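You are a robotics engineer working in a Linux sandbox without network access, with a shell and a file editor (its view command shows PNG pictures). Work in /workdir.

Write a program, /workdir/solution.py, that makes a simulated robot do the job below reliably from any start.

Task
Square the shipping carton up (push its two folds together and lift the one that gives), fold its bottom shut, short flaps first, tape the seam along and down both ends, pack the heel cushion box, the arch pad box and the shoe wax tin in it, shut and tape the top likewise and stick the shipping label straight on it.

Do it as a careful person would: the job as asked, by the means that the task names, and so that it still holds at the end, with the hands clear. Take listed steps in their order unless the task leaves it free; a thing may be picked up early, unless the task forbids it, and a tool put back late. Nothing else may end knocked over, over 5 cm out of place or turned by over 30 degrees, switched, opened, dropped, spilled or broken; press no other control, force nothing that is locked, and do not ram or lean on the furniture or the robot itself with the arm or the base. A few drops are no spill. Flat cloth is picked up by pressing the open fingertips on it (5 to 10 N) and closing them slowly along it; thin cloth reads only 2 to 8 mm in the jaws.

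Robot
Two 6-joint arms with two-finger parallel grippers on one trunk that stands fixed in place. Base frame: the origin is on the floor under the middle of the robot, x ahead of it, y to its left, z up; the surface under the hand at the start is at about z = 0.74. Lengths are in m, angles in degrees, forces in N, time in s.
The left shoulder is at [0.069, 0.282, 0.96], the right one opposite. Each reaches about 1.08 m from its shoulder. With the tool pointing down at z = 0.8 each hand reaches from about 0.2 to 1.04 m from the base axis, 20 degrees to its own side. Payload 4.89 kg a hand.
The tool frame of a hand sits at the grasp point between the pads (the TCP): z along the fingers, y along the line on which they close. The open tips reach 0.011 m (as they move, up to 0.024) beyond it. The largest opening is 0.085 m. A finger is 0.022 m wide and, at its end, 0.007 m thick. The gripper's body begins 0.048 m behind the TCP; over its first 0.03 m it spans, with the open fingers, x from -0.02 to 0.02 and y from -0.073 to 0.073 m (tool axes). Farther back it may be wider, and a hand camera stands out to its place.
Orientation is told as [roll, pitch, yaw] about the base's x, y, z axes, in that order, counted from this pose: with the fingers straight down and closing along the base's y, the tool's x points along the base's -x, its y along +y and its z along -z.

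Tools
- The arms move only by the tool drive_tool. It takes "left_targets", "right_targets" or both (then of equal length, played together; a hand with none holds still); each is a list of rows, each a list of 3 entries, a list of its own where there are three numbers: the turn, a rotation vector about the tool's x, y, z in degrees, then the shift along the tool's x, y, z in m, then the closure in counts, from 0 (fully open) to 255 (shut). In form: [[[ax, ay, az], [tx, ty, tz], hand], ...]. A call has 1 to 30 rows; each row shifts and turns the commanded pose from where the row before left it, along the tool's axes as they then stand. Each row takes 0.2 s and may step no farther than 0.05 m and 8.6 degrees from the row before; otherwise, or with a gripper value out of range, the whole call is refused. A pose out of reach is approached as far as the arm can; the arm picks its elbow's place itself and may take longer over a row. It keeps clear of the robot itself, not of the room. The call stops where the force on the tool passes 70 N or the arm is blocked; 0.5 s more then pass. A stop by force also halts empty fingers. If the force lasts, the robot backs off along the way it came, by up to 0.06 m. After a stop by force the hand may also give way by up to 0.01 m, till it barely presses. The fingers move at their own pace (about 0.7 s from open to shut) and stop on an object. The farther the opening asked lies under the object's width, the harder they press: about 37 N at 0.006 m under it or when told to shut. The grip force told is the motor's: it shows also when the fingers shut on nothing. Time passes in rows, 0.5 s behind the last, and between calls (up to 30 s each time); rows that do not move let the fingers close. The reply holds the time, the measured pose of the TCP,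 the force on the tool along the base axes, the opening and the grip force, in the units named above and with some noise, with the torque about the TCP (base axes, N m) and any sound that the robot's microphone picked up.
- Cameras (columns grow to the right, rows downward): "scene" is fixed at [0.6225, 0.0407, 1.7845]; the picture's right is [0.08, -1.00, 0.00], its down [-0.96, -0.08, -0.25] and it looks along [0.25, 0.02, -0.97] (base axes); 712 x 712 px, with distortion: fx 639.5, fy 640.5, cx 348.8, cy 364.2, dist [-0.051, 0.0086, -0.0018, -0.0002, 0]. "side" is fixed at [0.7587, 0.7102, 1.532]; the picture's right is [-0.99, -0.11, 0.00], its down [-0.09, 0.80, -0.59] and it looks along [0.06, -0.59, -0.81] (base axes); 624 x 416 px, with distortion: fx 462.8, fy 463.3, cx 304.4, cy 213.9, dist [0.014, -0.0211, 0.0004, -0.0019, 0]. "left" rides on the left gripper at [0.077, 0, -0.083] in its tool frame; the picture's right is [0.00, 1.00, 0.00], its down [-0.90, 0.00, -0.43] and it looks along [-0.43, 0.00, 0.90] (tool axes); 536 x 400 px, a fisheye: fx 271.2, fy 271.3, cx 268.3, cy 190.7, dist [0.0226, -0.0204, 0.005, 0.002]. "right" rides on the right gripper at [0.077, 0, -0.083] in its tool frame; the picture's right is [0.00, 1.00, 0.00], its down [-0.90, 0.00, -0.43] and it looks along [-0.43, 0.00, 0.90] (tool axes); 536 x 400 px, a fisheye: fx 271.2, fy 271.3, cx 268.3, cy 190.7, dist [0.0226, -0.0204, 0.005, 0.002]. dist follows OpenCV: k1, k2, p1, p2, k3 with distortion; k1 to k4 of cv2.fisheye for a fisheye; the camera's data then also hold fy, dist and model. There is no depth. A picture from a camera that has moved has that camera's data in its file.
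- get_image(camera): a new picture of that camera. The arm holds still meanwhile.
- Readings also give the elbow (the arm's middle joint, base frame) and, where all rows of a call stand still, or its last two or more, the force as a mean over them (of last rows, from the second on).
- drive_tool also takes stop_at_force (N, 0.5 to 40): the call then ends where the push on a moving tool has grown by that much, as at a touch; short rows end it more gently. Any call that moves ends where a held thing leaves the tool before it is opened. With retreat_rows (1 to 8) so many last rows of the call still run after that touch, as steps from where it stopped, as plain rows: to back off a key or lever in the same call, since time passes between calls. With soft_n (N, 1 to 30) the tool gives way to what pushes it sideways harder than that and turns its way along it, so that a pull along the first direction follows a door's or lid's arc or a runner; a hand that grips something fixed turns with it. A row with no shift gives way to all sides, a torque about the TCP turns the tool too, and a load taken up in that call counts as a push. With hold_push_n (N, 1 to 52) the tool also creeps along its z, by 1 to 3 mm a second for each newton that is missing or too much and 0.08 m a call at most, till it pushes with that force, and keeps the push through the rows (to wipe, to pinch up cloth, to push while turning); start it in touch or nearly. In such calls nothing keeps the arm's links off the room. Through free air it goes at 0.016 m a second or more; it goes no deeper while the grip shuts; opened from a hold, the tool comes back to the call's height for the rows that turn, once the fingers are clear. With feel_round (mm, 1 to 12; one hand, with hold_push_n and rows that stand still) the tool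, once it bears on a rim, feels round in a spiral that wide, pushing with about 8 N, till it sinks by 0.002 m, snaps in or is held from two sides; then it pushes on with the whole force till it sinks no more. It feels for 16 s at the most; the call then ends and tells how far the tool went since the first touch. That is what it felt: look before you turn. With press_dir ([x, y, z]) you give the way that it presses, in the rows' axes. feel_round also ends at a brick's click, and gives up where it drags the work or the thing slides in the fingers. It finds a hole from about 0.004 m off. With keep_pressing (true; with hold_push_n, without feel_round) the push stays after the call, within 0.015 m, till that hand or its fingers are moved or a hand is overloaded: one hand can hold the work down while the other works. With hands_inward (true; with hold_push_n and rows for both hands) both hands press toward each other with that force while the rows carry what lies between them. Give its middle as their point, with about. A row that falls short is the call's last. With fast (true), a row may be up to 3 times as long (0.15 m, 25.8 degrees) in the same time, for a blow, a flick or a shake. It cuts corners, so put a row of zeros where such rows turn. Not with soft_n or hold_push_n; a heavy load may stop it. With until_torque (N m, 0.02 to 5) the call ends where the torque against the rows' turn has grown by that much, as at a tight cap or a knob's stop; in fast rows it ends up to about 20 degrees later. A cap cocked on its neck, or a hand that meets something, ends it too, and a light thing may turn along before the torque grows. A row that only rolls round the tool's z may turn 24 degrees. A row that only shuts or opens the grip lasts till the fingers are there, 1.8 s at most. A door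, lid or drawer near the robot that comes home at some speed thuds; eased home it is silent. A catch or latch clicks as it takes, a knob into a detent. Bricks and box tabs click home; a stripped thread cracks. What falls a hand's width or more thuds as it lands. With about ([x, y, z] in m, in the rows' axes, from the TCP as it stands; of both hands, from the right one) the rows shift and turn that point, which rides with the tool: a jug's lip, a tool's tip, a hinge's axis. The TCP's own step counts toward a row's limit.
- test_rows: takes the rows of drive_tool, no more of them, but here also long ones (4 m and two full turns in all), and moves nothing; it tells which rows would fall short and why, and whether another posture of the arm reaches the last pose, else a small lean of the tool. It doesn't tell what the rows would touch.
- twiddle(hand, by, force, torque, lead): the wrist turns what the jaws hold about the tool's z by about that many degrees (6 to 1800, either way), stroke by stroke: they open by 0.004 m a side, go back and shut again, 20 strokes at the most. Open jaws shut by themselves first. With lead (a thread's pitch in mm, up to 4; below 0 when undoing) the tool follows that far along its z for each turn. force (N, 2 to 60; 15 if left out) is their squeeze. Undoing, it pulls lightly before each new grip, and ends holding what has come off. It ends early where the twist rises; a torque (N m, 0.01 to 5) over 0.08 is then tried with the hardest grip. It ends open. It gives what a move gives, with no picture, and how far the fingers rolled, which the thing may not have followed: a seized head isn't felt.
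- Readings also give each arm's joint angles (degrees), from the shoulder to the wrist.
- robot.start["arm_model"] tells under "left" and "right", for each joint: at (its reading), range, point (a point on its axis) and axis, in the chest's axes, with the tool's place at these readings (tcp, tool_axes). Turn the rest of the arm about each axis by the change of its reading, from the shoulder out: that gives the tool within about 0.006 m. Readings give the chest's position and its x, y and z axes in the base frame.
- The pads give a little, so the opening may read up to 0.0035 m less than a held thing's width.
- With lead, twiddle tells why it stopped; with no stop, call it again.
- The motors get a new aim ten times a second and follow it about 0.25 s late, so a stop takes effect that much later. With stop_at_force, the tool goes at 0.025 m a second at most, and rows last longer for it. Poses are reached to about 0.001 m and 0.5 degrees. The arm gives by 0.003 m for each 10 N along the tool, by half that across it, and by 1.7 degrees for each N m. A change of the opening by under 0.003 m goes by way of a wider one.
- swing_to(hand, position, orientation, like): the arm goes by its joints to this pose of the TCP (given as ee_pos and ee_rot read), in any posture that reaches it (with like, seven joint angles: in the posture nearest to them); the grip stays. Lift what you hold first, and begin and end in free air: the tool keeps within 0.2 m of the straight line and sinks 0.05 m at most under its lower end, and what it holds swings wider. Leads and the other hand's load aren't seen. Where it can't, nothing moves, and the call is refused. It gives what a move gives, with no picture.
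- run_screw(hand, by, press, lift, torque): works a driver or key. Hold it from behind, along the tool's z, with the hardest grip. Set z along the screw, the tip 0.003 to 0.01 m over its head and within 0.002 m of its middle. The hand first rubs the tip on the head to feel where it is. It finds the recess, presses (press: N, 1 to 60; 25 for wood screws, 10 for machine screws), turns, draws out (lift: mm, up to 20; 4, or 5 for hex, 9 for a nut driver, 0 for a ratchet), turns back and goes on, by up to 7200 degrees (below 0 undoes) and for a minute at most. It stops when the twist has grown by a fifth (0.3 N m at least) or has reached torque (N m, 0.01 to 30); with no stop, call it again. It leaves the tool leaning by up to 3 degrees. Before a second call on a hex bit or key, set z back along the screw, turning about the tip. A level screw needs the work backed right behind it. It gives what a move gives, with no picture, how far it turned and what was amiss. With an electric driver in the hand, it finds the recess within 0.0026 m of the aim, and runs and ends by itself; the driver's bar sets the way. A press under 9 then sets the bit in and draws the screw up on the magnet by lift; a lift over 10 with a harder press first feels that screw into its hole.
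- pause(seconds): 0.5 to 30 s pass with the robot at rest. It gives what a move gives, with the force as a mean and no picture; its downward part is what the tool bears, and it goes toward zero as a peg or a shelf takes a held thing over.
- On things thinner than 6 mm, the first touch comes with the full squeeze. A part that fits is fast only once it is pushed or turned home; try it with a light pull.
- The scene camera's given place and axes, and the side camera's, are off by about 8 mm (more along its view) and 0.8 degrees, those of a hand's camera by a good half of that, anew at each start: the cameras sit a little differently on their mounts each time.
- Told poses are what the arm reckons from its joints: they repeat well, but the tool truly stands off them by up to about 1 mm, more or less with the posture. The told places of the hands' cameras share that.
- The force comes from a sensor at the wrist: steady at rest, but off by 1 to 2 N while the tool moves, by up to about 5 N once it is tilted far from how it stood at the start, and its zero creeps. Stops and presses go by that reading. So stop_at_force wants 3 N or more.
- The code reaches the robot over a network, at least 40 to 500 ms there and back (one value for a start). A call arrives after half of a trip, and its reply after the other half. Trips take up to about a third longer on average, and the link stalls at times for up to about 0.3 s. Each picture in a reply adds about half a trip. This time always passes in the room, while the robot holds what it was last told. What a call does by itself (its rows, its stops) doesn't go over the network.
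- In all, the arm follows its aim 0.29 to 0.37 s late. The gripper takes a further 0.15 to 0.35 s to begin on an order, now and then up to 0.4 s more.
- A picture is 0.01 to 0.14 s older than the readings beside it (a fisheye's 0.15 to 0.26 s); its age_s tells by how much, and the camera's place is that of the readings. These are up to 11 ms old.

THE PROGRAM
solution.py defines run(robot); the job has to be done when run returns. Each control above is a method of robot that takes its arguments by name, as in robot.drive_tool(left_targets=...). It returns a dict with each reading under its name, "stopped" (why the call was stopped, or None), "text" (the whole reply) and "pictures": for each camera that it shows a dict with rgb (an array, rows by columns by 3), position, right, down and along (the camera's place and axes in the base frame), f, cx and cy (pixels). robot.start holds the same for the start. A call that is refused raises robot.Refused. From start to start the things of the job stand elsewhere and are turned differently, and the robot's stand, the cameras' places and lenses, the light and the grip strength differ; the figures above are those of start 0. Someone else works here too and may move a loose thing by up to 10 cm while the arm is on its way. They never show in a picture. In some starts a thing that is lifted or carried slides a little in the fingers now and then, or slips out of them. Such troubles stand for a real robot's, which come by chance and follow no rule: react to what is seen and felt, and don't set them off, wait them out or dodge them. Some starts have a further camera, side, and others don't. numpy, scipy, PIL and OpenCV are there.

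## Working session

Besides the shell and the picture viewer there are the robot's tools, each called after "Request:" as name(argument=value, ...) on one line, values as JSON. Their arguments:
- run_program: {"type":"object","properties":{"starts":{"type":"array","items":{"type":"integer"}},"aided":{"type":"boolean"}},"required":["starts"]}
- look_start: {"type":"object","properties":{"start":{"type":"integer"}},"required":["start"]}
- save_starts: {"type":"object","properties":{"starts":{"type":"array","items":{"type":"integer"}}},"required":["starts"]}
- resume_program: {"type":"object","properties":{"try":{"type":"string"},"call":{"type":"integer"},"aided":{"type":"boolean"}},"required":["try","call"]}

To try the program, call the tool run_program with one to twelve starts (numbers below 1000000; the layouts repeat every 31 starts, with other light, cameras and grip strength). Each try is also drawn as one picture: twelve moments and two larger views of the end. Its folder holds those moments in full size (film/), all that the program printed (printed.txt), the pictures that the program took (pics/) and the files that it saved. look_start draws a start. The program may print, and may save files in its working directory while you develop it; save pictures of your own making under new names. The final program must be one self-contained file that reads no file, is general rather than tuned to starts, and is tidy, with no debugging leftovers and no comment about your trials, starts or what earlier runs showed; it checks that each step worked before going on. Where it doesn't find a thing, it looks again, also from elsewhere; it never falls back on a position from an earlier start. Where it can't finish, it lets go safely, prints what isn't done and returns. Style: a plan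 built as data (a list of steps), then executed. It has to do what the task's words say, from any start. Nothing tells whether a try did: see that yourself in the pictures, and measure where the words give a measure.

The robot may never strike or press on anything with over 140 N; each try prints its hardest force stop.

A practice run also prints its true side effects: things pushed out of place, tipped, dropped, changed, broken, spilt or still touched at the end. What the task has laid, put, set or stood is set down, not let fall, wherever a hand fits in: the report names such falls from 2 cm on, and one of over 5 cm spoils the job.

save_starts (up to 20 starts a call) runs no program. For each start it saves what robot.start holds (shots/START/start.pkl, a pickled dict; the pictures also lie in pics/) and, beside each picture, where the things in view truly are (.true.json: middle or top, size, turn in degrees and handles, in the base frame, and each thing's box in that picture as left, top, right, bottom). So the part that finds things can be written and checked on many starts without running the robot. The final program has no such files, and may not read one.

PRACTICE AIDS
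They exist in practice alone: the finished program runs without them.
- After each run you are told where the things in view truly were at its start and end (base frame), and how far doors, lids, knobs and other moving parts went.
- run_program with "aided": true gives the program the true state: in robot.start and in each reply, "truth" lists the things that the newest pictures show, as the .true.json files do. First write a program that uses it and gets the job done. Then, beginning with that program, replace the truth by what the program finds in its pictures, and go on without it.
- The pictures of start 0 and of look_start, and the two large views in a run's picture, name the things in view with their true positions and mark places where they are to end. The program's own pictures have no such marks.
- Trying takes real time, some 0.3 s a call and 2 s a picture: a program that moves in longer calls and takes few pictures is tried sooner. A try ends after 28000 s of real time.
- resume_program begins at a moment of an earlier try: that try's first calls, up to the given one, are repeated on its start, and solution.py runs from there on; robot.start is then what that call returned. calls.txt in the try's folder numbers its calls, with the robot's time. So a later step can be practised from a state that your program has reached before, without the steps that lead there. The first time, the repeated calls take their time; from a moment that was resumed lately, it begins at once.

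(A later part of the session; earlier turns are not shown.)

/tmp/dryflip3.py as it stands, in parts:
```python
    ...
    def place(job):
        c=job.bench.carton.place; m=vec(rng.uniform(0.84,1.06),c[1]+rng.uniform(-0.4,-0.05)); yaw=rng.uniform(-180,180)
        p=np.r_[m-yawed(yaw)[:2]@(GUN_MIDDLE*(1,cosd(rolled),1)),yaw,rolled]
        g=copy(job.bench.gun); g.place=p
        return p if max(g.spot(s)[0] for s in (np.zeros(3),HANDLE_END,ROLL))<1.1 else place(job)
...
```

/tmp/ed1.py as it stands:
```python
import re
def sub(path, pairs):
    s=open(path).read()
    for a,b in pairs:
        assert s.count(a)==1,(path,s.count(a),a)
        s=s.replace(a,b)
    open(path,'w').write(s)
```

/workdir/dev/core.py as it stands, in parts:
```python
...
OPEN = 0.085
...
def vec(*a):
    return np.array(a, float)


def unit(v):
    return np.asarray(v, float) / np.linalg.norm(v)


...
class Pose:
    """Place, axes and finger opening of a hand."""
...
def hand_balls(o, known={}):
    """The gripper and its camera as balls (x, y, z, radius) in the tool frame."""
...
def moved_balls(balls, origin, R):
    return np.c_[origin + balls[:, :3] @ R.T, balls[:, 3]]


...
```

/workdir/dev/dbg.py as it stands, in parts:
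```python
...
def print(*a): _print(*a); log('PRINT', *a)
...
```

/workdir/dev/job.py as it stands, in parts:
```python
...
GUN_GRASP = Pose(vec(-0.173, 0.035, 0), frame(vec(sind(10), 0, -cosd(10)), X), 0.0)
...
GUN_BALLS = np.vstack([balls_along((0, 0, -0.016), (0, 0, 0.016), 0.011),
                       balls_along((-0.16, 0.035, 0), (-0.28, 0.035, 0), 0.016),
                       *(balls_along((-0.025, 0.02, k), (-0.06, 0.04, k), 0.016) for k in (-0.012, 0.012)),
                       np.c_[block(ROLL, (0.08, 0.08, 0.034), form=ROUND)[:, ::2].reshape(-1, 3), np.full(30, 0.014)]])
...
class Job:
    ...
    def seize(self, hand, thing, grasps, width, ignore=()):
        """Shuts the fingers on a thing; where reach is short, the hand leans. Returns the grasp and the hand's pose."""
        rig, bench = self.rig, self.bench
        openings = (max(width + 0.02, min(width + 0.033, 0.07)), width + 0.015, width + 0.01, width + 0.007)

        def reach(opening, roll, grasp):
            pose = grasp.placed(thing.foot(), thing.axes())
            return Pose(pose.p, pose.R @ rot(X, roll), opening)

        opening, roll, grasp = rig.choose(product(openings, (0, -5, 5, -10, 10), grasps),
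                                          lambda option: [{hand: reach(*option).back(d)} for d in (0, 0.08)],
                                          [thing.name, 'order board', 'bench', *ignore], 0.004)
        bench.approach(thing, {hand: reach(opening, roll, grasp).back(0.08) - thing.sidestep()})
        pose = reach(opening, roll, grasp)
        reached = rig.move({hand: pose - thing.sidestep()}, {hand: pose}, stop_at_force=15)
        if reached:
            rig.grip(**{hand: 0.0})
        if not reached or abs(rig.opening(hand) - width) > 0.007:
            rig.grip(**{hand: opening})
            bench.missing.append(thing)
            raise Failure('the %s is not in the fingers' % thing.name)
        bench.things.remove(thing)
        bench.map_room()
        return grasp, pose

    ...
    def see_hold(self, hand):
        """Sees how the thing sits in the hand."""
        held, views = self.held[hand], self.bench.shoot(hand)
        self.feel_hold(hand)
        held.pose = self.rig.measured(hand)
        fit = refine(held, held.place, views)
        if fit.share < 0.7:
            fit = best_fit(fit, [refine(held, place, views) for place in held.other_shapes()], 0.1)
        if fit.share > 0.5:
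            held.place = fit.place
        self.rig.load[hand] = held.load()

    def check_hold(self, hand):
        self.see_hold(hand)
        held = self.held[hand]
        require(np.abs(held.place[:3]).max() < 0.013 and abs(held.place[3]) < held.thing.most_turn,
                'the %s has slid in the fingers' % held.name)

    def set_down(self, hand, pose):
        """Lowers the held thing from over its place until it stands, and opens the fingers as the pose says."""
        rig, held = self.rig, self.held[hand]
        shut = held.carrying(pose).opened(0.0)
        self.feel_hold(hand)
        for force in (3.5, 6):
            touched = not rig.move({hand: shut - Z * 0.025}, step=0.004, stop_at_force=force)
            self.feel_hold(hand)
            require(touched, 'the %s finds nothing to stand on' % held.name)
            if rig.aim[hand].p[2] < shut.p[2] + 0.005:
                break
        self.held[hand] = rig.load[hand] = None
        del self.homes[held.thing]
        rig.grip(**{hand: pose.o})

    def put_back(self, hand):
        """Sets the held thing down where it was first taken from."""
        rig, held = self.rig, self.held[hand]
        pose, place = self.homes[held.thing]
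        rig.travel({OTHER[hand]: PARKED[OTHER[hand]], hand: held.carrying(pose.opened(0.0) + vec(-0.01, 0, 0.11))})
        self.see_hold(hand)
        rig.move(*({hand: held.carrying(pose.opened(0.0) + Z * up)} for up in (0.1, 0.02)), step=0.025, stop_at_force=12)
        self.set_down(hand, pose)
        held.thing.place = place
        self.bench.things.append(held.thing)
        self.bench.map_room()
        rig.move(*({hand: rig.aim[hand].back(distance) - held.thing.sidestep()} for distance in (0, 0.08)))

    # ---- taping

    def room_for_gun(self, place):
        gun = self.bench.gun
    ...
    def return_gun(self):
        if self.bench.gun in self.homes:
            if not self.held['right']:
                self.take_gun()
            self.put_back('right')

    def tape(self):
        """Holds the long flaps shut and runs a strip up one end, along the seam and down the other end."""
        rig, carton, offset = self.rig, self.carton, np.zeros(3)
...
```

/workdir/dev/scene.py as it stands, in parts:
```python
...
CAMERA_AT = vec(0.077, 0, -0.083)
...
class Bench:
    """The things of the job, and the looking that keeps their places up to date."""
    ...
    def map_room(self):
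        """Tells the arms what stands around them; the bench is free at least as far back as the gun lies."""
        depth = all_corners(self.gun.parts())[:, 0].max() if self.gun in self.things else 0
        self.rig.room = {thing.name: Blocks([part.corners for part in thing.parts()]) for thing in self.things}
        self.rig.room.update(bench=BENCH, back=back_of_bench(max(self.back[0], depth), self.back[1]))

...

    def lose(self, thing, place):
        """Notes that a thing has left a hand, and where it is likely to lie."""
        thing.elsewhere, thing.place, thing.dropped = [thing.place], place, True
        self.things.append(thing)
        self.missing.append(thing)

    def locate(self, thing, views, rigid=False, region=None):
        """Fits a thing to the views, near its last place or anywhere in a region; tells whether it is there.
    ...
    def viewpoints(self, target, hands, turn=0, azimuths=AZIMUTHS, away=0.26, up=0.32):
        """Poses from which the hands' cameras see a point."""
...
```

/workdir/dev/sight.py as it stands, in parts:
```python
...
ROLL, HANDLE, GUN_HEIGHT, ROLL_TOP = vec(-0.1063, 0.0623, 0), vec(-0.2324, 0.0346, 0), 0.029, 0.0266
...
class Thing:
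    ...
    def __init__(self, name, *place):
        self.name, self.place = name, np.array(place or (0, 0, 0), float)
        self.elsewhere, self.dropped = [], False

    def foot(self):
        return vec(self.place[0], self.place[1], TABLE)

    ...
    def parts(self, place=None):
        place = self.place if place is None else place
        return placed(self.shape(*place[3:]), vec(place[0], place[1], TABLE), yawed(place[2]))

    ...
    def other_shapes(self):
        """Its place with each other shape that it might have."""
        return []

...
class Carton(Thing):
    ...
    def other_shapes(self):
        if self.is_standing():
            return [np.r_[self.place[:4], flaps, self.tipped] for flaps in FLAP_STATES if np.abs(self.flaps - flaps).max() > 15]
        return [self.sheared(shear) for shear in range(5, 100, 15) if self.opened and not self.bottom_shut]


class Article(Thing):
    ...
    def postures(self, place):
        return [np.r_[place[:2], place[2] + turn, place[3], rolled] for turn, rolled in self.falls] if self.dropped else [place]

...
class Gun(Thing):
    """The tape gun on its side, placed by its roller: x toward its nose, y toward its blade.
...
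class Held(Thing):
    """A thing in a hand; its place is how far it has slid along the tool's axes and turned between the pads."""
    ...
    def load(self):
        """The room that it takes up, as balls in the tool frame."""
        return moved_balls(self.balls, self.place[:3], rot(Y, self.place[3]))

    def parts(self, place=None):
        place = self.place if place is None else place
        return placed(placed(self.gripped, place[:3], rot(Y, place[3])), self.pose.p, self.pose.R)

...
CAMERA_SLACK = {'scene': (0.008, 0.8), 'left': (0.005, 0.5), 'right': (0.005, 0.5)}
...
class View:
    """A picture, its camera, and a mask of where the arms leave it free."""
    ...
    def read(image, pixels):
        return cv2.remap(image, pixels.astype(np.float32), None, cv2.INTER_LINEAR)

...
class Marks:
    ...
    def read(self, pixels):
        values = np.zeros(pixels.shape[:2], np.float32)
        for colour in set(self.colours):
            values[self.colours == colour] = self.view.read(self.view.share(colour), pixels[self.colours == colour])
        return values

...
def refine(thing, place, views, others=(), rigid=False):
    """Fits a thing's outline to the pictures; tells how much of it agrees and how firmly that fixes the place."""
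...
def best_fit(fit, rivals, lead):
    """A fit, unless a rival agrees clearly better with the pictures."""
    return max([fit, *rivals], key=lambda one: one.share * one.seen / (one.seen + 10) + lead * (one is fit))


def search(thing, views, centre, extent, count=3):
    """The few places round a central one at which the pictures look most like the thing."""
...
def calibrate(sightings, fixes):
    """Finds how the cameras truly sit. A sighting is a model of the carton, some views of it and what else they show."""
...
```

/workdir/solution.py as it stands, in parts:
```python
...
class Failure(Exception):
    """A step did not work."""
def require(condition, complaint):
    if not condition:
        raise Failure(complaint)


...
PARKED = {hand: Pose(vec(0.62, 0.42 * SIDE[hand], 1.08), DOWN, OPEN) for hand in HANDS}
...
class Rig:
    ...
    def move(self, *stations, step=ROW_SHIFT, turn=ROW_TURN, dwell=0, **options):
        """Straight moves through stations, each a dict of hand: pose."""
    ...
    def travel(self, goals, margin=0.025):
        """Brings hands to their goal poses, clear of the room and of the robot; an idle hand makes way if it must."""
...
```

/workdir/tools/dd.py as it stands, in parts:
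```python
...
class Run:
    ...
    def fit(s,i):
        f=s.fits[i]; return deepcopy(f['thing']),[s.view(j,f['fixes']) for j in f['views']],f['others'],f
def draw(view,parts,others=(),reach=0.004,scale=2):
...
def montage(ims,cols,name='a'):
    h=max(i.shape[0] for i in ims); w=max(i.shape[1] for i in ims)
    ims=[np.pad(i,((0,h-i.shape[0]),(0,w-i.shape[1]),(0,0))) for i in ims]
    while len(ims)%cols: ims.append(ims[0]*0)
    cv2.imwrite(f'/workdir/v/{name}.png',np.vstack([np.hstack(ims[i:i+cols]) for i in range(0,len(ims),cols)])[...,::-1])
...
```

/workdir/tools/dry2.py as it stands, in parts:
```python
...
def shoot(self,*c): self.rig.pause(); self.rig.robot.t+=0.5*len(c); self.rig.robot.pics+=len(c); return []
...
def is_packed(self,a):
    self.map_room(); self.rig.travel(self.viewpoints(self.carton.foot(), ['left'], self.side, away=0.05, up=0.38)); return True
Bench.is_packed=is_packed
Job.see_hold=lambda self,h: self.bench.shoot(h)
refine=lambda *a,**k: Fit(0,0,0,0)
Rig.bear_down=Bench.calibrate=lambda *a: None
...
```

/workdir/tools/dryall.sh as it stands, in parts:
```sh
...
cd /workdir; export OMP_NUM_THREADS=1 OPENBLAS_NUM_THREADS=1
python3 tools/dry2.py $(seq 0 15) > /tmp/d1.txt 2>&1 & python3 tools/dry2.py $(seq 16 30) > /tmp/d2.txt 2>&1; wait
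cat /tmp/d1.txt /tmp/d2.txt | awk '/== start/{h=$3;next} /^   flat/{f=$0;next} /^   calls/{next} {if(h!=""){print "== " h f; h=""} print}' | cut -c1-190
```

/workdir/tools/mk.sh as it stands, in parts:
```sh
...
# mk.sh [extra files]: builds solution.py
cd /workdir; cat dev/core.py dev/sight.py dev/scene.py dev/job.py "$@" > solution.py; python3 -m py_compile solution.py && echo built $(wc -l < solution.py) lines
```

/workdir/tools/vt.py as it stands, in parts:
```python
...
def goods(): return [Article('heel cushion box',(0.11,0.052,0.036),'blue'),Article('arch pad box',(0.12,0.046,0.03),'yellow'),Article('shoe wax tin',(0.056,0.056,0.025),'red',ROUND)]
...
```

View /workdir/v/a.png

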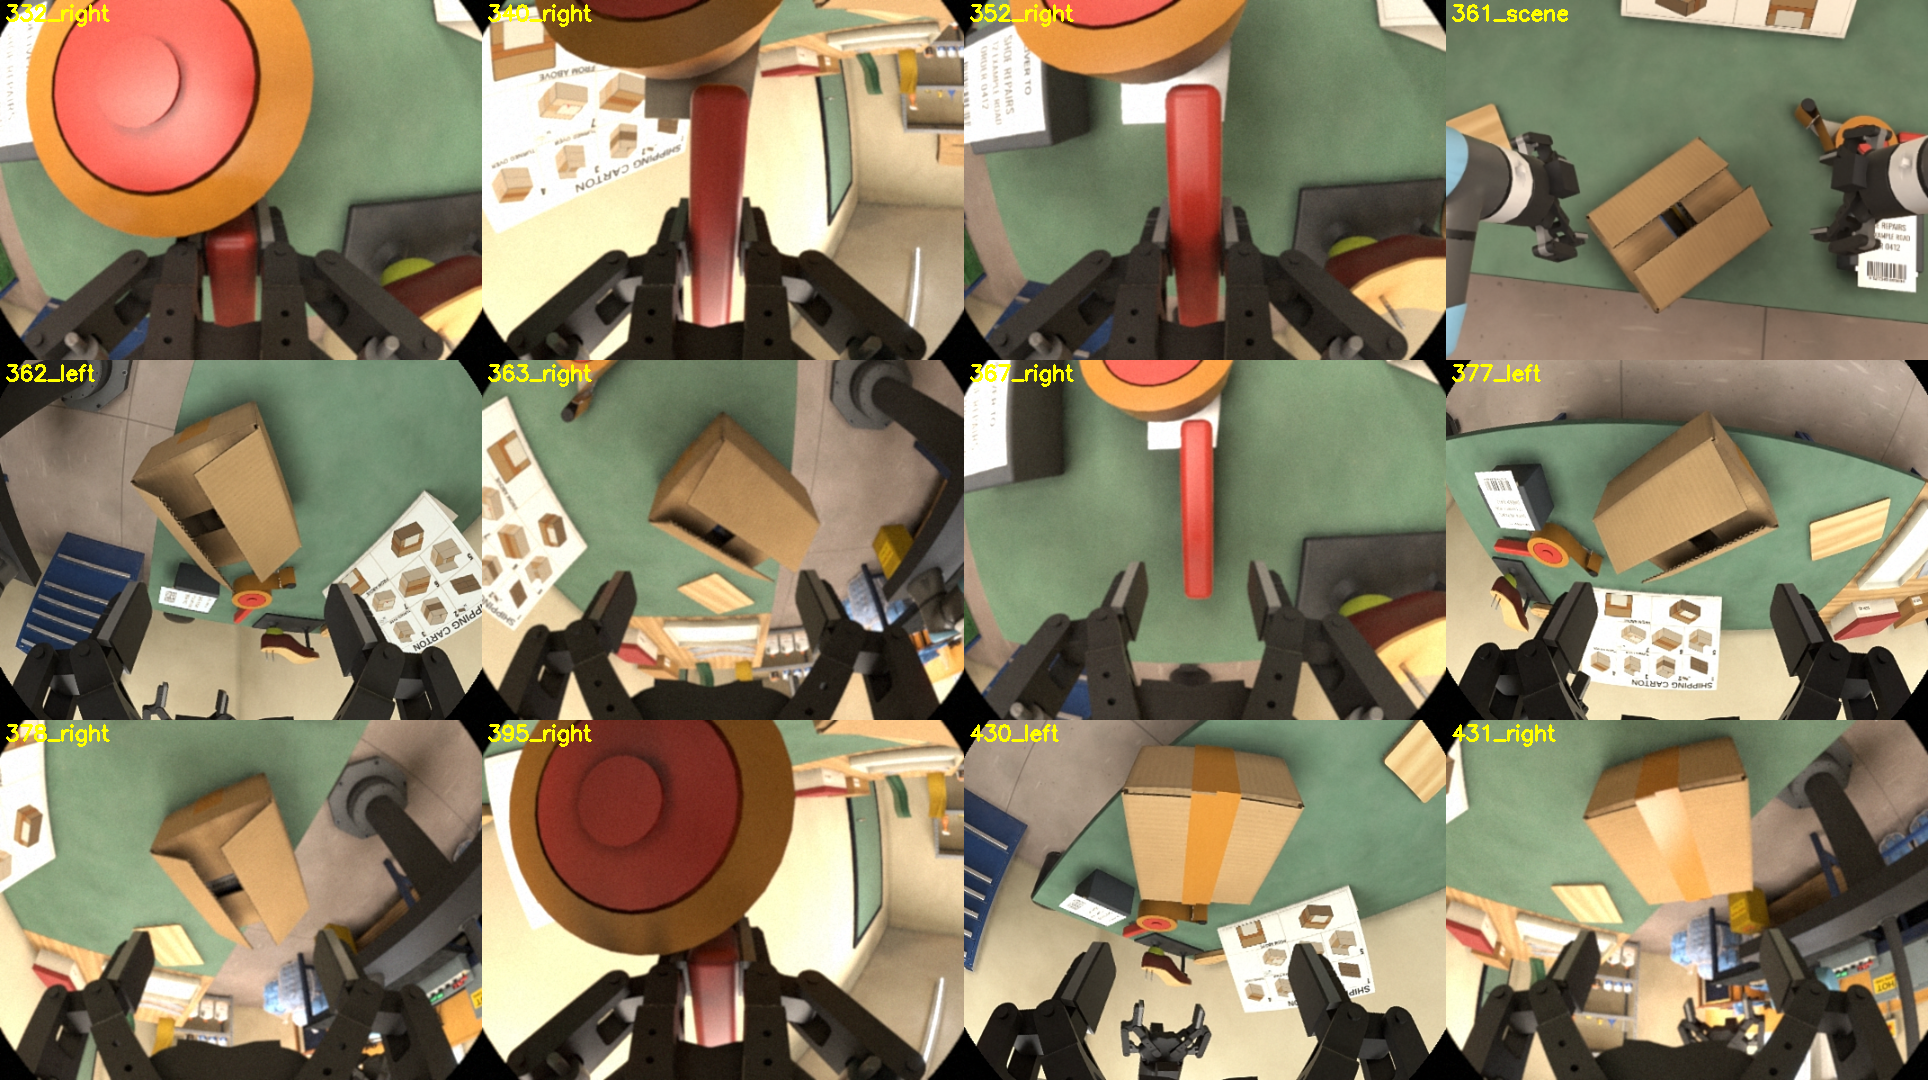

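```bash
cd /workdir; python3 - <<'E'
import re,glob,collections,numpy as np
S=collections.defaultdict(list)
for f in sorted(glob.glob('runs/05[4-9]*/log.txt')+glob.glob('runs/06[0-2]*/log.txt')):
    L=open(f).read().split('\n'); i=0
    while i<len(L):
        if 'HELD#' in L[i]:
            g=[]
            while i<len(L) and 'HELD#' in L[i]:
                m=re.search(r'HELD#\d+ ([a-z ]+?) (-?\d.*) share (\S+) firm (\S+) seen (\d+)',L[i]); g.append((float(m[3]),int(m[5]),m[2])); i+=1
            best=max(g); S[m[1]].append(best[0])
            if best[0]<0.7 or best[1]<12: print(f,m[1],g,L[i][:60])
        else: i+=1
for k,v in S.items(): print(k,len(v),np.percentile(v,[0,1,5,50]))
E
cat > /tmp/held.py <<'E'
exec(open('/workdir/tools/dd.py').read()); import json
def mkview(run,n,mats,o=0.022):
    d=json.load(open(f'/workdir/runs/{run}/pics/{n}.json')); d['rgb']=cv2.imread(f'/workdir/runs/{run}/pics/{n}.png')[...,::-1].copy()
    name=n.split('_')[1]; A=np.array([d[k] for k in('right','down','along')]); C=np.array([[0,1,0],[-0.90,0,-0.43],[-0.43,0,0.90]]); C[1]=unit(C[1]); C[2]=unit(C[2])
    u,_,vt=np.linalg.svd(A.T@C); R=u@vt; pose=Pose(np.array(d['position'])-R@CAMERA_AT,R,o)
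    v=View(name,d,moved_balls(hand_balls(o),pose.p,pose.R),{name:np.zeros(6)},mats); v.rgb=d['rgb']; return v,pose
run='064_start280'; mats={}
first=sorted(f for f in os.listdir(f'/workdir/runs/{run}/pics') if f.endswith('right.json') and not f.startswith('000'))[0][:-5]
mkview(run,first,mats,OPEN)
ims=[]
for n in ('332_right','340_right','352_right','395_right'):
    v,pose=mkview(run,n,mats); g=Gun('tape gun',0,0,90,0); h=Held(g,GUN_GRASP+Z*GUN_HEIGHT,GUN_BALLS); h.pose=pose
    fits=[refine(h,p,[v]) for p in [h.place]+h.other_shapes()+[vec(x,0,0,0) for x in (.02,.04,.06,.08,-.02)]]
    print(n); [print('   ',np.round(f.place*(1000,1000,1000,1),1),'%.2f %.0f %d'%f[1:]) for f in fits]
    b=best_fit(fits[0],fits[1:],0.1); ims.append(draw(v,h.parts(b.place),scale=1))
montage(ims,4)
E
python3 /tmp/held.py
```

```text
tape gun 297 [0.83 1.   1.   1.  ]
heel cushion box 92 [0.85   0.9046 0.94   1.    ]
arch pad box 92 [0.79   0.8082 0.8665 1.    ]
shoe wax tin 92 [0.82   0.8655 0.921  1.    ]
332_right
    [ 2.9 -1.6  1.6 -1.7] 0.82 5 22
    [ 3.  -1.6  1.6 -2. ] 0.86 6 22
    [ 0.  0.  0. 25.] 0.00 0 8
    [ -0.9  -1.6  -0.4 -18. ] 0.31 2 29
    [ 0.  0.  0. 50.] 0.00 0 3
    [ 4.  -1.6  0.3 -2.9] 0.86 6 22
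    [40.  0.  0.  0.] 0.00 0 9
    [60.  0.  0.  0.] 0.00 0 0
    [80.  0.  0.  0.] 0.00 0 0
    [-4.  -1.6  1.6 -1.2] 0.33 0 24
340_right
    [0. 0. 0. 0.] 0.00 0 20
    [  0.   0.   0. -25.] 0.00 0 27
    [ 0.  0.  0. 25.] 0.00 0 8
    [-16.    1.6  -0.  -40.7] 0.14 0 29
    [ 0.  0.  0. 50.] 0.00 0 3
    [20.  0.  0.  0.] 0.00 0 15
    [40.  0.  0.  0.] 0.00 0 9
    [60.  0.  0.  0.] 0.00 0 0
    [80.  0.  0.  0.] 0.00 0 0
    [-20.   0.   0.   0.] 0.00 0 22
352_right
    [0. 0. 0. 0.] 0.00 0 20
    [  0.   0.   0. -25.] 0.00 0 27
    [ 0.  0.  0. 25.] 0.00 0 8
    [-16.    0.   -0.  -42.1] 0.23 2 30
    [ 0.  0.  0. 50.] 0.00 0 3
    [20.  0.  0.  0.] 0.00 0 15
    [40.  0.  0.  0.] 0.00 0 5
    [60.  0.  0.  0.] 0.00 0 0
    [80.  0.  0.  0.] 0.00 0 0
    [-20.   0.   0.   0.] 0.00 0 12
395_right
    [ 3.5 -1.6  1.6 -2.2] 0.91 2 22
    [ 3.7 -1.6  1.3 -3. ] 0.91 2 22
    [ 0.  0.  0. 25.] 0.00 0 8
    [  0.1  -1.6  -1.6 -18. ] 0.34 0 29
    [ 0.  0.  0. 50.] 0.00 0 3
    [ 4.  -1.6  0.3 -3.7] 0.91 2 22
    [40.  0.  0.  0.] 0.00 0 9
    [60.  0.  0.  0.] 0.00 0 0
    [80.  0.  0.  0.] 0.00 0 0
    [-4.  -1.6  0.  -7.7] 0.28 1 25
```

```bash
cd /workdir; cat > /tmp/ed_m.py <<'E'
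exec(open('/tmp/ed1.py').read().split('\nsub(')[0])
sub('dev/sight.py',[
("self.elsewhere, self.dropped = [], False","self.elsewhere, self.dropped, self.missed = [], False, False"),
("for turn, rolled in self.falls] if self.dropped else [place]","for turn, rolled in self.falls] if self.missed else [place]"),
])
sub('dev/scene.py',[
('''    def lose(self, thing, place):
''','''    def miss(self, thing):
        """Notes that a thing does not lie as was thought, and has to be looked for."""
        thing.missed = True
        self.missing.append(thing)

    def lose(self, thing, place):
'''),
('''        self.things.append(thing)
        self.missing.append(thing)
''','''        self.things.append(thing)
        self.miss(thing)
'''),
('''            self.missing.append(thing)
            raise Failure('the %s is no longer''','''            self.miss(thing)
            raise Failure('the %s is no longer'''),
('''        self.map_room()
        self.rig.travel(self.viewpoints(carton.foot(), ['left'], self.side, away=0.05, up=0.38))
''','''        self.map_room()
        self.rig.travel({'right': PARKED['right']})
        self.rig.travel(self.viewpoints(carton.foot(), ['left'], self.side, away=0.05, up=0.38))
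'''),
])
sub('dev/job.py',[
("            bench.missing.append(thing)\n","            bench.miss(thing)\n"),
('''        """Sees how the thing sits in the hand."""
''','''        """Sees how the thing sits in the hand; tells whether it could be made out there."""
'''),
('''        self.rig.load[hand] = held.load()

    def check_hold(self, hand):
        self.see_hold(hand)
        held = self.held[hand]
        require(np.abs(held.place[:3]).max() < 0.013 and abs(held.place[3]) < held.thing.most_turn,
''','''        self.rig.load[hand] = held.load()
        return fit.share > 0.5

    def check_hold(self, hand):
        held = self.held[hand]
        require(self.see_hold(hand) and np.abs(held.place[:3]).max() < 0.013 and abs(held.place[3]) < held.thing.most_turn,
'''),
('''        self.held[hand] = rig.load[hand] = None
        del self.homes[held.thing]
''','''        self.held[hand] = rig.load[hand] = None
'''),
('''        """Sets the held thing down where it was first taken from."""
''','''        """Sets the held thing down where it was first taken from; one that has slid out of sight lands beside that."""
'''),
('''        self.see_hold(hand)
        rig.move(*({hand: held.carrying''','''        in_sight = self.see_hold(hand)
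        rig.move(*({hand: held.carrying'''),
('''        self.bench.things.append(held.thing)
        self.bench.map_room()
''','''        self.bench.things.append(held.thing)
        self.bench.map_room()
        if in_sight:
            del self.homes[held.thing]
        else:
            self.bench.miss(held.thing)
'''),
('''            self.put_back('right')

''','''            self.put_back('right')
            require(self.bench.gun not in self.homes, 'the tape gun is not where it belongs')

'''),
])
sub('tools/dry2.py',[
("Job.see_hold=lambda self,h: self.bench.shoot(h)","Job.see_hold=lambda self,h: self.bench.shoot(h) or True"),
("self.map_room(); self.rig.travel(self.viewpoints(self.carton.foot(), ['left']","self.map_room(); self.rig.travel({'right': PARKED['right']}); self.rig.travel(self.viewpoints(self.carton.foot(), ['left']"),
])
E
python3 /tmp/ed_m.py; tools/mk.sh; grep -n "homes" dev/job.py; awk '{ if (length($0) > 130) print FILENAME": "FNR": "length($0) }' solution.py
cat > /tmp/art.py <<'E'
exec(open('/workdir/tools/dd.py').read()); import json
fixes={n:np.zeros(6) for n in CAMERA_SLACK}; mats={}
def mk(run,n,o=OPEN):
    d=json.load(open(f'/workdir/runs/{run}/pics/{n}.json')); d['rgb']=cv2.imread(f'/workdir/runs/{run}/pics/{n}.png')[...,::-1].copy()
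    name=n.split('_')[1]; A=np.array([d[k] for k in('right','down','along')]); C=np.array([[0,1,0],unit([-0.90,0,-0.43]),unit([-0.43,0,0.90])])
    u,_,vt=np.linalg.svd(A.T@C); R=u@vt; pose=Pose(np.array(d['position'])-R@CAMERA_AT,R,o)
    arms=moved_balls(hand_balls(o),pose.p,pose.R) if name!='scene' else np.array([[0.3,0,0.9,0.01]])
    v=View(name,d,arms,fixes,mats); v.rgb=d['rgb']; return v
run='064_start281'; names=sorted(f[:-5] for f in os.listdir(f'/workdir/runs/{run}/pics') if f.endswith('.json') and not f.startswith('000'))
views=[mk(run,n) for n in names[:7]]; print(names[:7])
class R: room={}
b=Bench(R()); b.fixes=fixes; c=b.carton; c.place=search(c,views[:3],np.r_[0.8,0.03,0,c.place[3:]],(0.14,0.26),1)[0]; b.calibrate(views)
b.board.place[:]=0.865,0.372,-81; b.surveyed=True; a=b.goods['arch pad box']; t=b.goods['shoe wax tin']; t.place[:2]=0.877,0.292; b.things=[a,t,b.board]
np.set_printoptions(precision=4)
for pair,start in ((('261_scene','262_left'),0.37),(('279_scene','280_left'),0.42),(('288_scene','289_left'),0.42)):
    a.place=vec(0.865,start,-171,0.009,0); a.missed=True; ok=b.locate(a,[mk(run,n) for n in pair]); print(pair,ok,a.place)
for pair in (('297_scene','298_left'),('320_scene','321_left')):
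    ok=b.locate(a,[mk(run,pair[1],0.07)],rigid=True); print(pair,ok,a.place)
a.place=vec(0.865,0.37,-171,0.009,0); print('flat',b.locate(a,views),a.place)
t.missed=True; print('tin',b.locate(t,[mk(run,n) for n in ('261_scene','262_left')]),t.place)
E
python3 /tmp/art.py; (SEED=1 OMP_NUM_THREADS=1 python3 tools/dry2.py 3 6 24 30 > /tmp/d_b.txt 2>&1 &) ; SEED=1 OMP_NUM_THREADS=1 python3 tools/dry2.py 2 18 21 9 > /tmp/d_a.txt 2>&1; sleep 5; grep -h -E "^== |\?\?|FAIL|travel|limit|jump|arms|calls|Error" /tmp/d_a.txt /tmp/d_b.txt
```

```text
built 2095 lines
129:        self.homes = {}
407:        self.homes.setdefault(thing, (pose, thing.place))
453:        pose, place = self.homes[held.thing]
462:            del self.homes[held.thing]
554:        if self.bench.gun in self.homes:
558:            require(self.bench.gun not in self.homes, 'the tape gun is not where it belongs')
772:                pose, place = self.homes[held.thing]
['003_scene', '004_left', '005_right', '009_left', '010_right', '013_left', '015_right']
('261_scene', '262_left') True [   0.8574    0.4319 -169.7206    0.009    90.    ]
('279_scene', '280_left') True [   0.8589    0.428  -169.6759    0.009    90.    ]
('288_scene', '289_left') True [   0.8588    0.4282 -170.0305    0.009    90.    ]
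('297_scene', '298_left') True [   0.8569    0.4291 -169.8052    0.009    90.    ]
('320_scene', '321_left') True [   0.8577    0.4252 -170.2608    0.009    90.    ]
flat True [   0.8676    0.3697 -171.4552    0.009     0.    ]
tin True [0.878  0.2918 0.     0.     0.    ]
== start 2
   calls 193 pics 113 sim 658 cpu 31.8
== start 18
   !! tape the top | tape 1854  {'arms': 0.0021}
   !! put the gun back | put_back 1684 travel {'r-carton': 0.0009}
   calls 200 pics 119 sim 685 cpu 42.0
== start 21
   calls 198 pics 119 sim 686 cpu 50.2
== start 9
   calls 199 pics 119 sim 679 cpu 52.4
```

```bash
cd /workdir; ls runs | tail -3; cp solution.py bak/solution_065.py; cp -r dev bak/dev_065; cat /tmp/d_b.txt 2>/dev/null | tail -20; diff bak/solution_064.py solution.py; python3 -m pyflakes solution.py 2>&1 | head
```

```text
064_start302
064_start305
064_start306
   !! put the gun back | put_back 1695  {'r-tape gun': -0.0033}
   !! peel the label off the feeder | peel_label 1947  {'r-label feeder': 0.0004}
   calls 199 pics 119 sim 684 cpu 53.3
== start 30
   flat [ 0.839 -0.094  4.346] -> [array([ 0.765, -0.07 , -7.   ])] work [ 0.735 -0.06 ]
   !! tape the bottom | seize 1621  {'r-tape gun': 0.0001}
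   !! tape the bottom | seize 1623  {'r-tape gun': -0.0107}
   !! put the gun back | put_back 1695  {'r-tape gun': -0.0033}
   !! pack the heel cushion box | seize 1623  {'l-heel cushion box': -0.0193}
   !! pack the heel cushion box | pack 1918  {'l-carton': -0.0}
   !! pack the heel cushion box | set_down 1672  {'l-carton': -0.0}
   !! pack the arch pad box | seize 1623  {'l-arch pad box': -0.0189}
   !! pack the shoe wax tin | seize 1623  {'l-shoe wax tin': -0.0155}
   !! pack the shoe wax tin | pack 1918  {'l-carton': 0.0006}
   !! pack the shoe wax tin | set_down 1672  {'l-carton': 0.0006}
   !! tape the top | seize 1621  {'r-tape gun': 0.0001}
   !! tape the top | seize 1623  {'r-tape gun': -0.0107}
   !! put the gun back | put_back 1695  {'r-tape gun': -0.0033}
   !! peel the label off the feeder | peel_label 1947  {'r-label feeder': 0.0004}
   calls 199 pics 119 sim 696 cpu 52.6
516c516
<         self.elsewhere, self.dropped = [], False
---
>         self.elsewhere, self.dropped, self.missed = [], False, False
622c622
<         return [np.r_[place[:2], place[2] + turn, place[3], rolled] for turn, rolled in self.falls] if self.dropped else [place]
---
>         return [np.r_[place[:2], place[2] + turn, place[3], rolled] for turn, rolled in self.falls] if self.missed else [place]
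1098a1099,1103
>     def miss(self, thing):
>         """Notes that a thing does not lie as was thought, and has to be looked for."""
>         thing.missed = True
>         self.missing.append(thing)
> 
1103c1108
<         self.missing.append(thing)
---
>         self.miss(thing)
1174c1179
<             self.missing.append(thing)
---
>             self.miss(thing)
1181a1187
>         self.rig.travel({'right': PARKED['right']})
1620c1626
<             bench.missing.append(thing)
---
>             bench.miss(thing)
1643c1649
<         """Sees how the thing sits in the hand."""
---
>         """Sees how the thing sits in the hand; tells whether it could be made out there."""
1652a1659
>         return fit.share > 0.5
1655d1661
<         self.see_hold(hand)
1657c1663
<         require(np.abs(held.place[:3]).max() < 0.013 and abs(held.place[3]) < held.thing.most_turn,
---
>         require(self.see_hold(hand) and np.abs(held.place[:3]).max() < 0.013 and abs(held.place[3]) < held.thing.most_turn,
1672d1677
<         del self.homes[held.thing]
1676c1681
<         """Sets the held thing down where it was first taken from."""
---
>         """Sets the held thing down where it was first taken from; one that has slid out of sight lands beside that."""
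1680c1685
<         self.see_hold(hand)
---
>         in_sight = self.see_hold(hand)
1685a1691,1694
>         if in_sight:
>             del self.homes[held.thing]
>         else:
>             self.bench.miss(held.thing)
1778a1788
>             require(self.bench.gun not in self.homes, 'the tape gun is not where it belongs')
python3.13: No module named pyflakes
```

Request:
run_program(starts=[281,280,285,286,287,288,289,290,291,292,293,294])

```text
start 281: the program ran to its end; ended at 864 s after 397 calls; force stops 0; side effects: none; picture: runs/065_start281/film.png
truly, at the start (base frame, m): heel cushion box middle [0.853, 0.449, 0.767], turned -171.0 degrees; shipping carton inside top [0.743, 0.07, 0.833], turned -90.0 degrees; arch pad box middle [0.865, 0.37, 0.764], turned -171.0 degrees; shoe wax tin middle [0.877, 0.292, 0.761], turned -171.0 degrees; shipping label middle [0.709, -0.34, 0.815], turned -90.0 degrees; shipping carton back bottom flap middle [0.692, -0.11, 0.752], turned to 0.0 degrees (shut 90.0, open 0.0); shipping carton right bottom flap middle [0.696, -0.13, 0.745], turned to -0.0 degrees (shut 90.0, open 0.0); shipping carton front bottom flap middle [0.692, 0.07, 0.742], turned to 0.0 degrees (shut 90.0, open 0.0); shipping carton back wall middle [0.788, -0.11, 0.752], turned to 178.0 degrees (shut 90.0, open 0.0); shipping carton left bottom flap middle [0.696, 0.09, 0.749], turned to 0.0 degrees (shut 90.0, open 0.0); shipping carton right wall middle [0.788, -0.13, 0.745], turned to 2.0 degrees (shut 90.0, open 0.0); label feeder middle [0.723, -0.34, 0.777], turned -90.0 degrees; shipping carton left wall middle [0.788, 0.09, 0.749], turned to 2.0 degrees (shut 90.0, open 0.0)
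truly, at the end (base frame, m): shipping carton middle [0.792, 0.101, 0.792], turned -39.0 degrees; heel cushion box middle [0.727, 0.073, 0.765], turned -128.0 degrees; shipping carton inside top [0.734, 0.029, 0.748], turned -39.0 degrees; arch pad box middle [0.776, 0.023, 0.762], turned -129.0 degrees; shoe wax tin middle [0.673, 0.006, 0.76], turned -166.0 degrees; shipping label middle [0.715, -0.004, 0.845], turned -129.0 degrees; label feeder middle [0.723, -0.34, 0.777], turned -90.0 degrees; red tape gun middle [0.884, -0.408, 0.769], turned 89.0 degrees; order board middle [0.865, 0.372, 0.744], turned -171.0 degrees; shipping carton left top flap middle [0.685, 0.07, 0.839], turned to 89.9 degrees (shut 90.0, open 0.0); shipping carton left wall middle [0.649, 0.098, 0.792], turned to 88.6 degrees (shut 90.0, open 0.0)
truly, parts that move: shipping carton back bottom flap turns from 90 (shut) to 0 (open) degrees: 0 at the start, 0 to 90.3 on the way, 90 at the end; shipping carton right bottom flap turns from 90 (shut) to 0 (open) degrees: -0 at the start, -0 to 119 on the way, 89.7 at the end; shipping carton front bottom flap turns from 90 (shut) to 0 (open) degrees: 0 at the start, 0 to 90.3 on the way, 90 at the end; shipping carton back wall turns from 90 (shut) to 0 (open) degrees: 178 at the start, 48.9 to 178 on the way, 91.4 at the end; shipping carton left bottom flap turns from 90 (shut) to 0 (open) degrees: 0 at the start, 0 to 119.9 on the way, 89.7 at the end; shipping carton right wall turns from 90 (shut) to 0 (open) degrees: 2 at the start, 2 to 131.1 on the way, 88.6 at the end; shipping carton left wall turns from 90 (shut) to 0 (open) degrees: 2 at the start, 2 to 131.1 on the way, 88.6 at the end; shipping carton left top flap turns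 from 90 (shut) to 0 (open) degrees: 0 at the start, 0 to 114.7 on the way, 89.9 at the end
Trouble while trying to stand it top up: the carton did not go along.
The carton is packed, taped and labelled.

start 280: the program ran to its end; ended at 862 s after 416 calls; force stops 0; side effects: none; picture: runs/065_start280/film.png
truly, at the start (base frame, m): shipping carton middle [0.788, 0.12, 0.742], turned -90.0 degrees; heel cushion box middle [0.821, 0.389, 0.767], turned 29.0 degrees; shipping carton inside top [0.743, 0.12, 0.833], turned -90.0 degrees; arch pad box middle [0.782, 0.459, 0.764], turned 29.0 degrees; shoe wax tin middle [0.743, 0.528, 0.761], turned 29.0 degrees; shipping label middle [0.709, -0.29, 0.815], turned -90.0 degrees; shipping carton back bottom flap middle [0.692, -0.06, 0.752], turned to 0.0 degrees (shut 90.0, open 0.0); shipping carton front bottom flap middle [0.692, 0.12, 0.742], turned to 0.0 degrees (shut 90.0, open 0.0); shipping carton back wall middle [0.788, -0.06, 0.752], turned to 178.0 degrees (shut 90.0, open 0.0); shipping carton left bottom flap middle [0.696, 0.14, 0.749], turned to 0.0 degrees (shut 90.0, open 0.0); label feeder middle [0.723, -0.29, 0.777], turned -90.0 degrees; order board middle [0.783, 0.457, 0.744], turned 29.0 degrees; shipping carton left wall middle [0.788, 0.14, 0.749], turned to 2.0 degrees (shut 90.0, open 0.0); shipping carton back top flap middle [0.884, -0.06, 0.752], turned to 0.0 degrees (shut 90.0, open 0.0)
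truly, at the end (base frame, m): shipping carton middle [0.791, 0.109, 0.792], turned -38.0 degrees; heel cushion box middle [0.726, 0.082, 0.765], turned 52.0 degrees; shipping carton inside top [0.734, 0.037, 0.748], turned -38.0 degrees; arch pad box middle [0.776, 0.031, 0.762], turned 51.0 degrees; shoe wax tin middle [0.673, 0.014, 0.76], turned 42.0 degrees; shipping label middle [0.715, 0.004, 0.845], turned -129.0 degrees; label feeder middle [0.723, -0.29, 0.777], turned -90.0 degrees; order board middle [0.783, 0.457, 0.744], turned 29.0 degrees; red tape gun middle [0.888, -0.355, 0.769], turned 89.0 degrees; shipping carton left top flap middle [0.684, 0.077, 0.839], turned to 89.9 degrees (shut 90.0, open 0.0); shipping carton left wall middle [0.648, 0.105, 0.792], turned to 88.9 degrees (shut 90.0, open 0.0); shipping carton front top flap middle [0.763, 0.073, 0.843], turned to 90.1 degrees (shut 90.0, open 0.0)
truly, parts that move: shipping carton back bottom flap turns from 90 (shut) to 0 (open) degrees: 0 at the start, 0 to 90.3 on the way, 90 at the end; shipping carton front bottom flap turns from 90 (shut) to 0 (open) degrees: 0 at the start, 0 to 90.3 on the way, 90 at the end; shipping carton back wall turns from 90 (shut) to 0 (open) degrees: 178 at the start, 49.5 to 178 on the way, 91.1 at the end; shipping carton left bottom flap turns from 90 (shut) to 0 (open) degrees: 0 at the start, 0 to 117.1 on the way, 89.7 at the end; shipping carton left wall turns from 90 (shut) to 0 (open) degrees: 2 at the start, 2 to 130.5 on the way, 88.9 at the end; shipping carton back top flap turns from 90 (shut) to 0 (open) degrees: 0 at the start, -2.1 to 90.3 on the way, 90.1 at the end; shipping carton left top flap turns from 90 (shut) to 0 (open)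 degrees: 0 at the start, 0 to 114.5 on the way, 89.9 at the end; shipping carton front top flap turns from 90 (shut) to 0 (open) degrees: 0 at the start, -0.9 to 90.3 on the way, 90.1 at the end
Trouble while trying to pack the shoe wax tin: a move was stopped in row 4 (left hand): the held thing left the tool.
Trouble while trying to pack the shoe wax tin: a move was stopped in row 4 (left hand): the held thing left the tool.
The carton is packed, taped and labelled.

start 285: the program ran to its end; ended at 952 s after 452 calls; force stops 0; side effects: none; picture: runs/065_start285/film.png
truly, at the start (base frame, m): shipping carton middle [0.788, 0.02, 0.742], turned -90.0 degrees; heel cushion box middle [0.754, 0.236, 0.767], turned -63.0 degrees; shipping carton inside top [0.743, 0.02, 0.833], turned -90.0 degrees; arch pad box middle [0.825, 0.272, 0.764], turned -63.0 degrees; shoe wax tin middle [0.895, 0.308, 0.761], turned -63.0 degrees; shipping label middle [0.709, -0.39, 0.815], turned -90.0 degrees; shipping carton back bottom flap middle [0.692, -0.16, 0.752], turned to 0.0 degrees (shut 90.0, open 0.0); label feeder middle [0.723, -0.39, 0.777], turned -90.0 degrees; shipping carton back wall middle [0.788, -0.16, 0.752], turned to 178.0 degrees (shut 90.0, open 0.0); shipping carton back top flap middle [0.884, -0.16, 0.752], turned to 0.0 degrees (shut 90.0, open 0.0); shipping carton front bottom flap middle [0.692, 0.02, 0.742], turned to 0.0 degrees (shut 90.0, open 0.0); shipping carton left bottom flap middle [0.696, 0.04, 0.749], turned to 0.0 degrees (shut 90.0, open 0.0); red tape gun middle [0.888, -0.455, 0.769], turned 90.0 degrees; shipping carton left wall middle [0.788, 0.04, 0.749], turned to 2.0 degrees (shut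 90.0, open 0.0)
truly, at the end (base frame, m): shipping carton middle [0.79, 0.001, 0.792], turned -40.0 degrees; heel cushion box middle [0.723, -0.025, 0.765], turned -129.0 degrees; shipping carton inside top [0.731, -0.069, 0.748], turned -40.0 degrees; arch pad box middle [0.774, -0.078, 0.762], turned -131.0 degrees; shoe wax tin middle [0.67, -0.09, 0.76], turned -55.0 degrees; shipping label middle [0.711, -0.101, 0.845], turned -131.0 degrees; label feeder middle [0.723, -0.39, 0.777], turned -90.0 degrees; shipping carton back top flap middle [0.706, -0.109, 0.843], turned to 90.0 degrees (shut 90.0, open 0.0); shipping carton back wall middle [0.677, -0.144, 0.792], turned to 92.1 degrees (shut 90.0, open 0.0); red tape gun middle [0.89, -0.455, 0.769], turned 89.0 degrees; order board middle [0.823, 0.271, 0.744], turned -63.0 degrees; shipping carton right top flap middle [0.783, -0.115, 0.839], turned to 89.9 degrees (shut 90.0, open 0.0); shipping carton right wall middle [0.819, -0.143, 0.792], turned to 87.9 degrees (shut 90.0, open 0.0)
truly, parts that move: shipping carton back bottom flap turns from 90 (shut) to 0 (open) degrees: 0 at the start, 0 to 90.3 on the way, 90 at the end; shipping carton back wall turns from 90 (shut) to 0 (open) degrees: 178 at the start, 48.4 to 178 on the way, 92.1 at the end; shipping carton back top flap turns from 90 (shut) to 0 (open) degrees: 0 at the start, -1.8 to 90.3 on the way, 90 at the end; shipping carton front bottom flap turns from 90 (shut) to 0 (open) degrees: 0 at the start, 0 to 90.3 on the way, 90 at the end; shipping carton left bottom flap turns from 90 (shut) to 0 (open) degrees: 0 at the start, 0 to 116 on the way, 89.7 at the end; shipping carton left wall turns from 90 (shut) to 0 (open) degrees: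 2 at the start, 2 to 131.6 on the way, 87.9 at the end; shipping carton left top flap turns from 90 (shut) to 0 (open) degrees: 0 at the start, 0 to 112.7 on the way, 89.9 at the end; shipping carton front top flap turns from 90 (shut) to 0 (open) degrees: 0 at the start, -1 to 90.3 on the way, 90.1 at the end
Trouble while trying to lay the carton on its side: the carton did not go along.
Trouble while trying to tape the top: the tape gun has slipped out of the fingers.
Trouble while trying to put the gun back: the tape gun has slipped out of the fingers.
The carton is packed, taped and labelled.

start 286: the program ran to its end; ended at 969 s after 386 calls; force stops 0; side effects: none; picture: runs/065_start286/film.png
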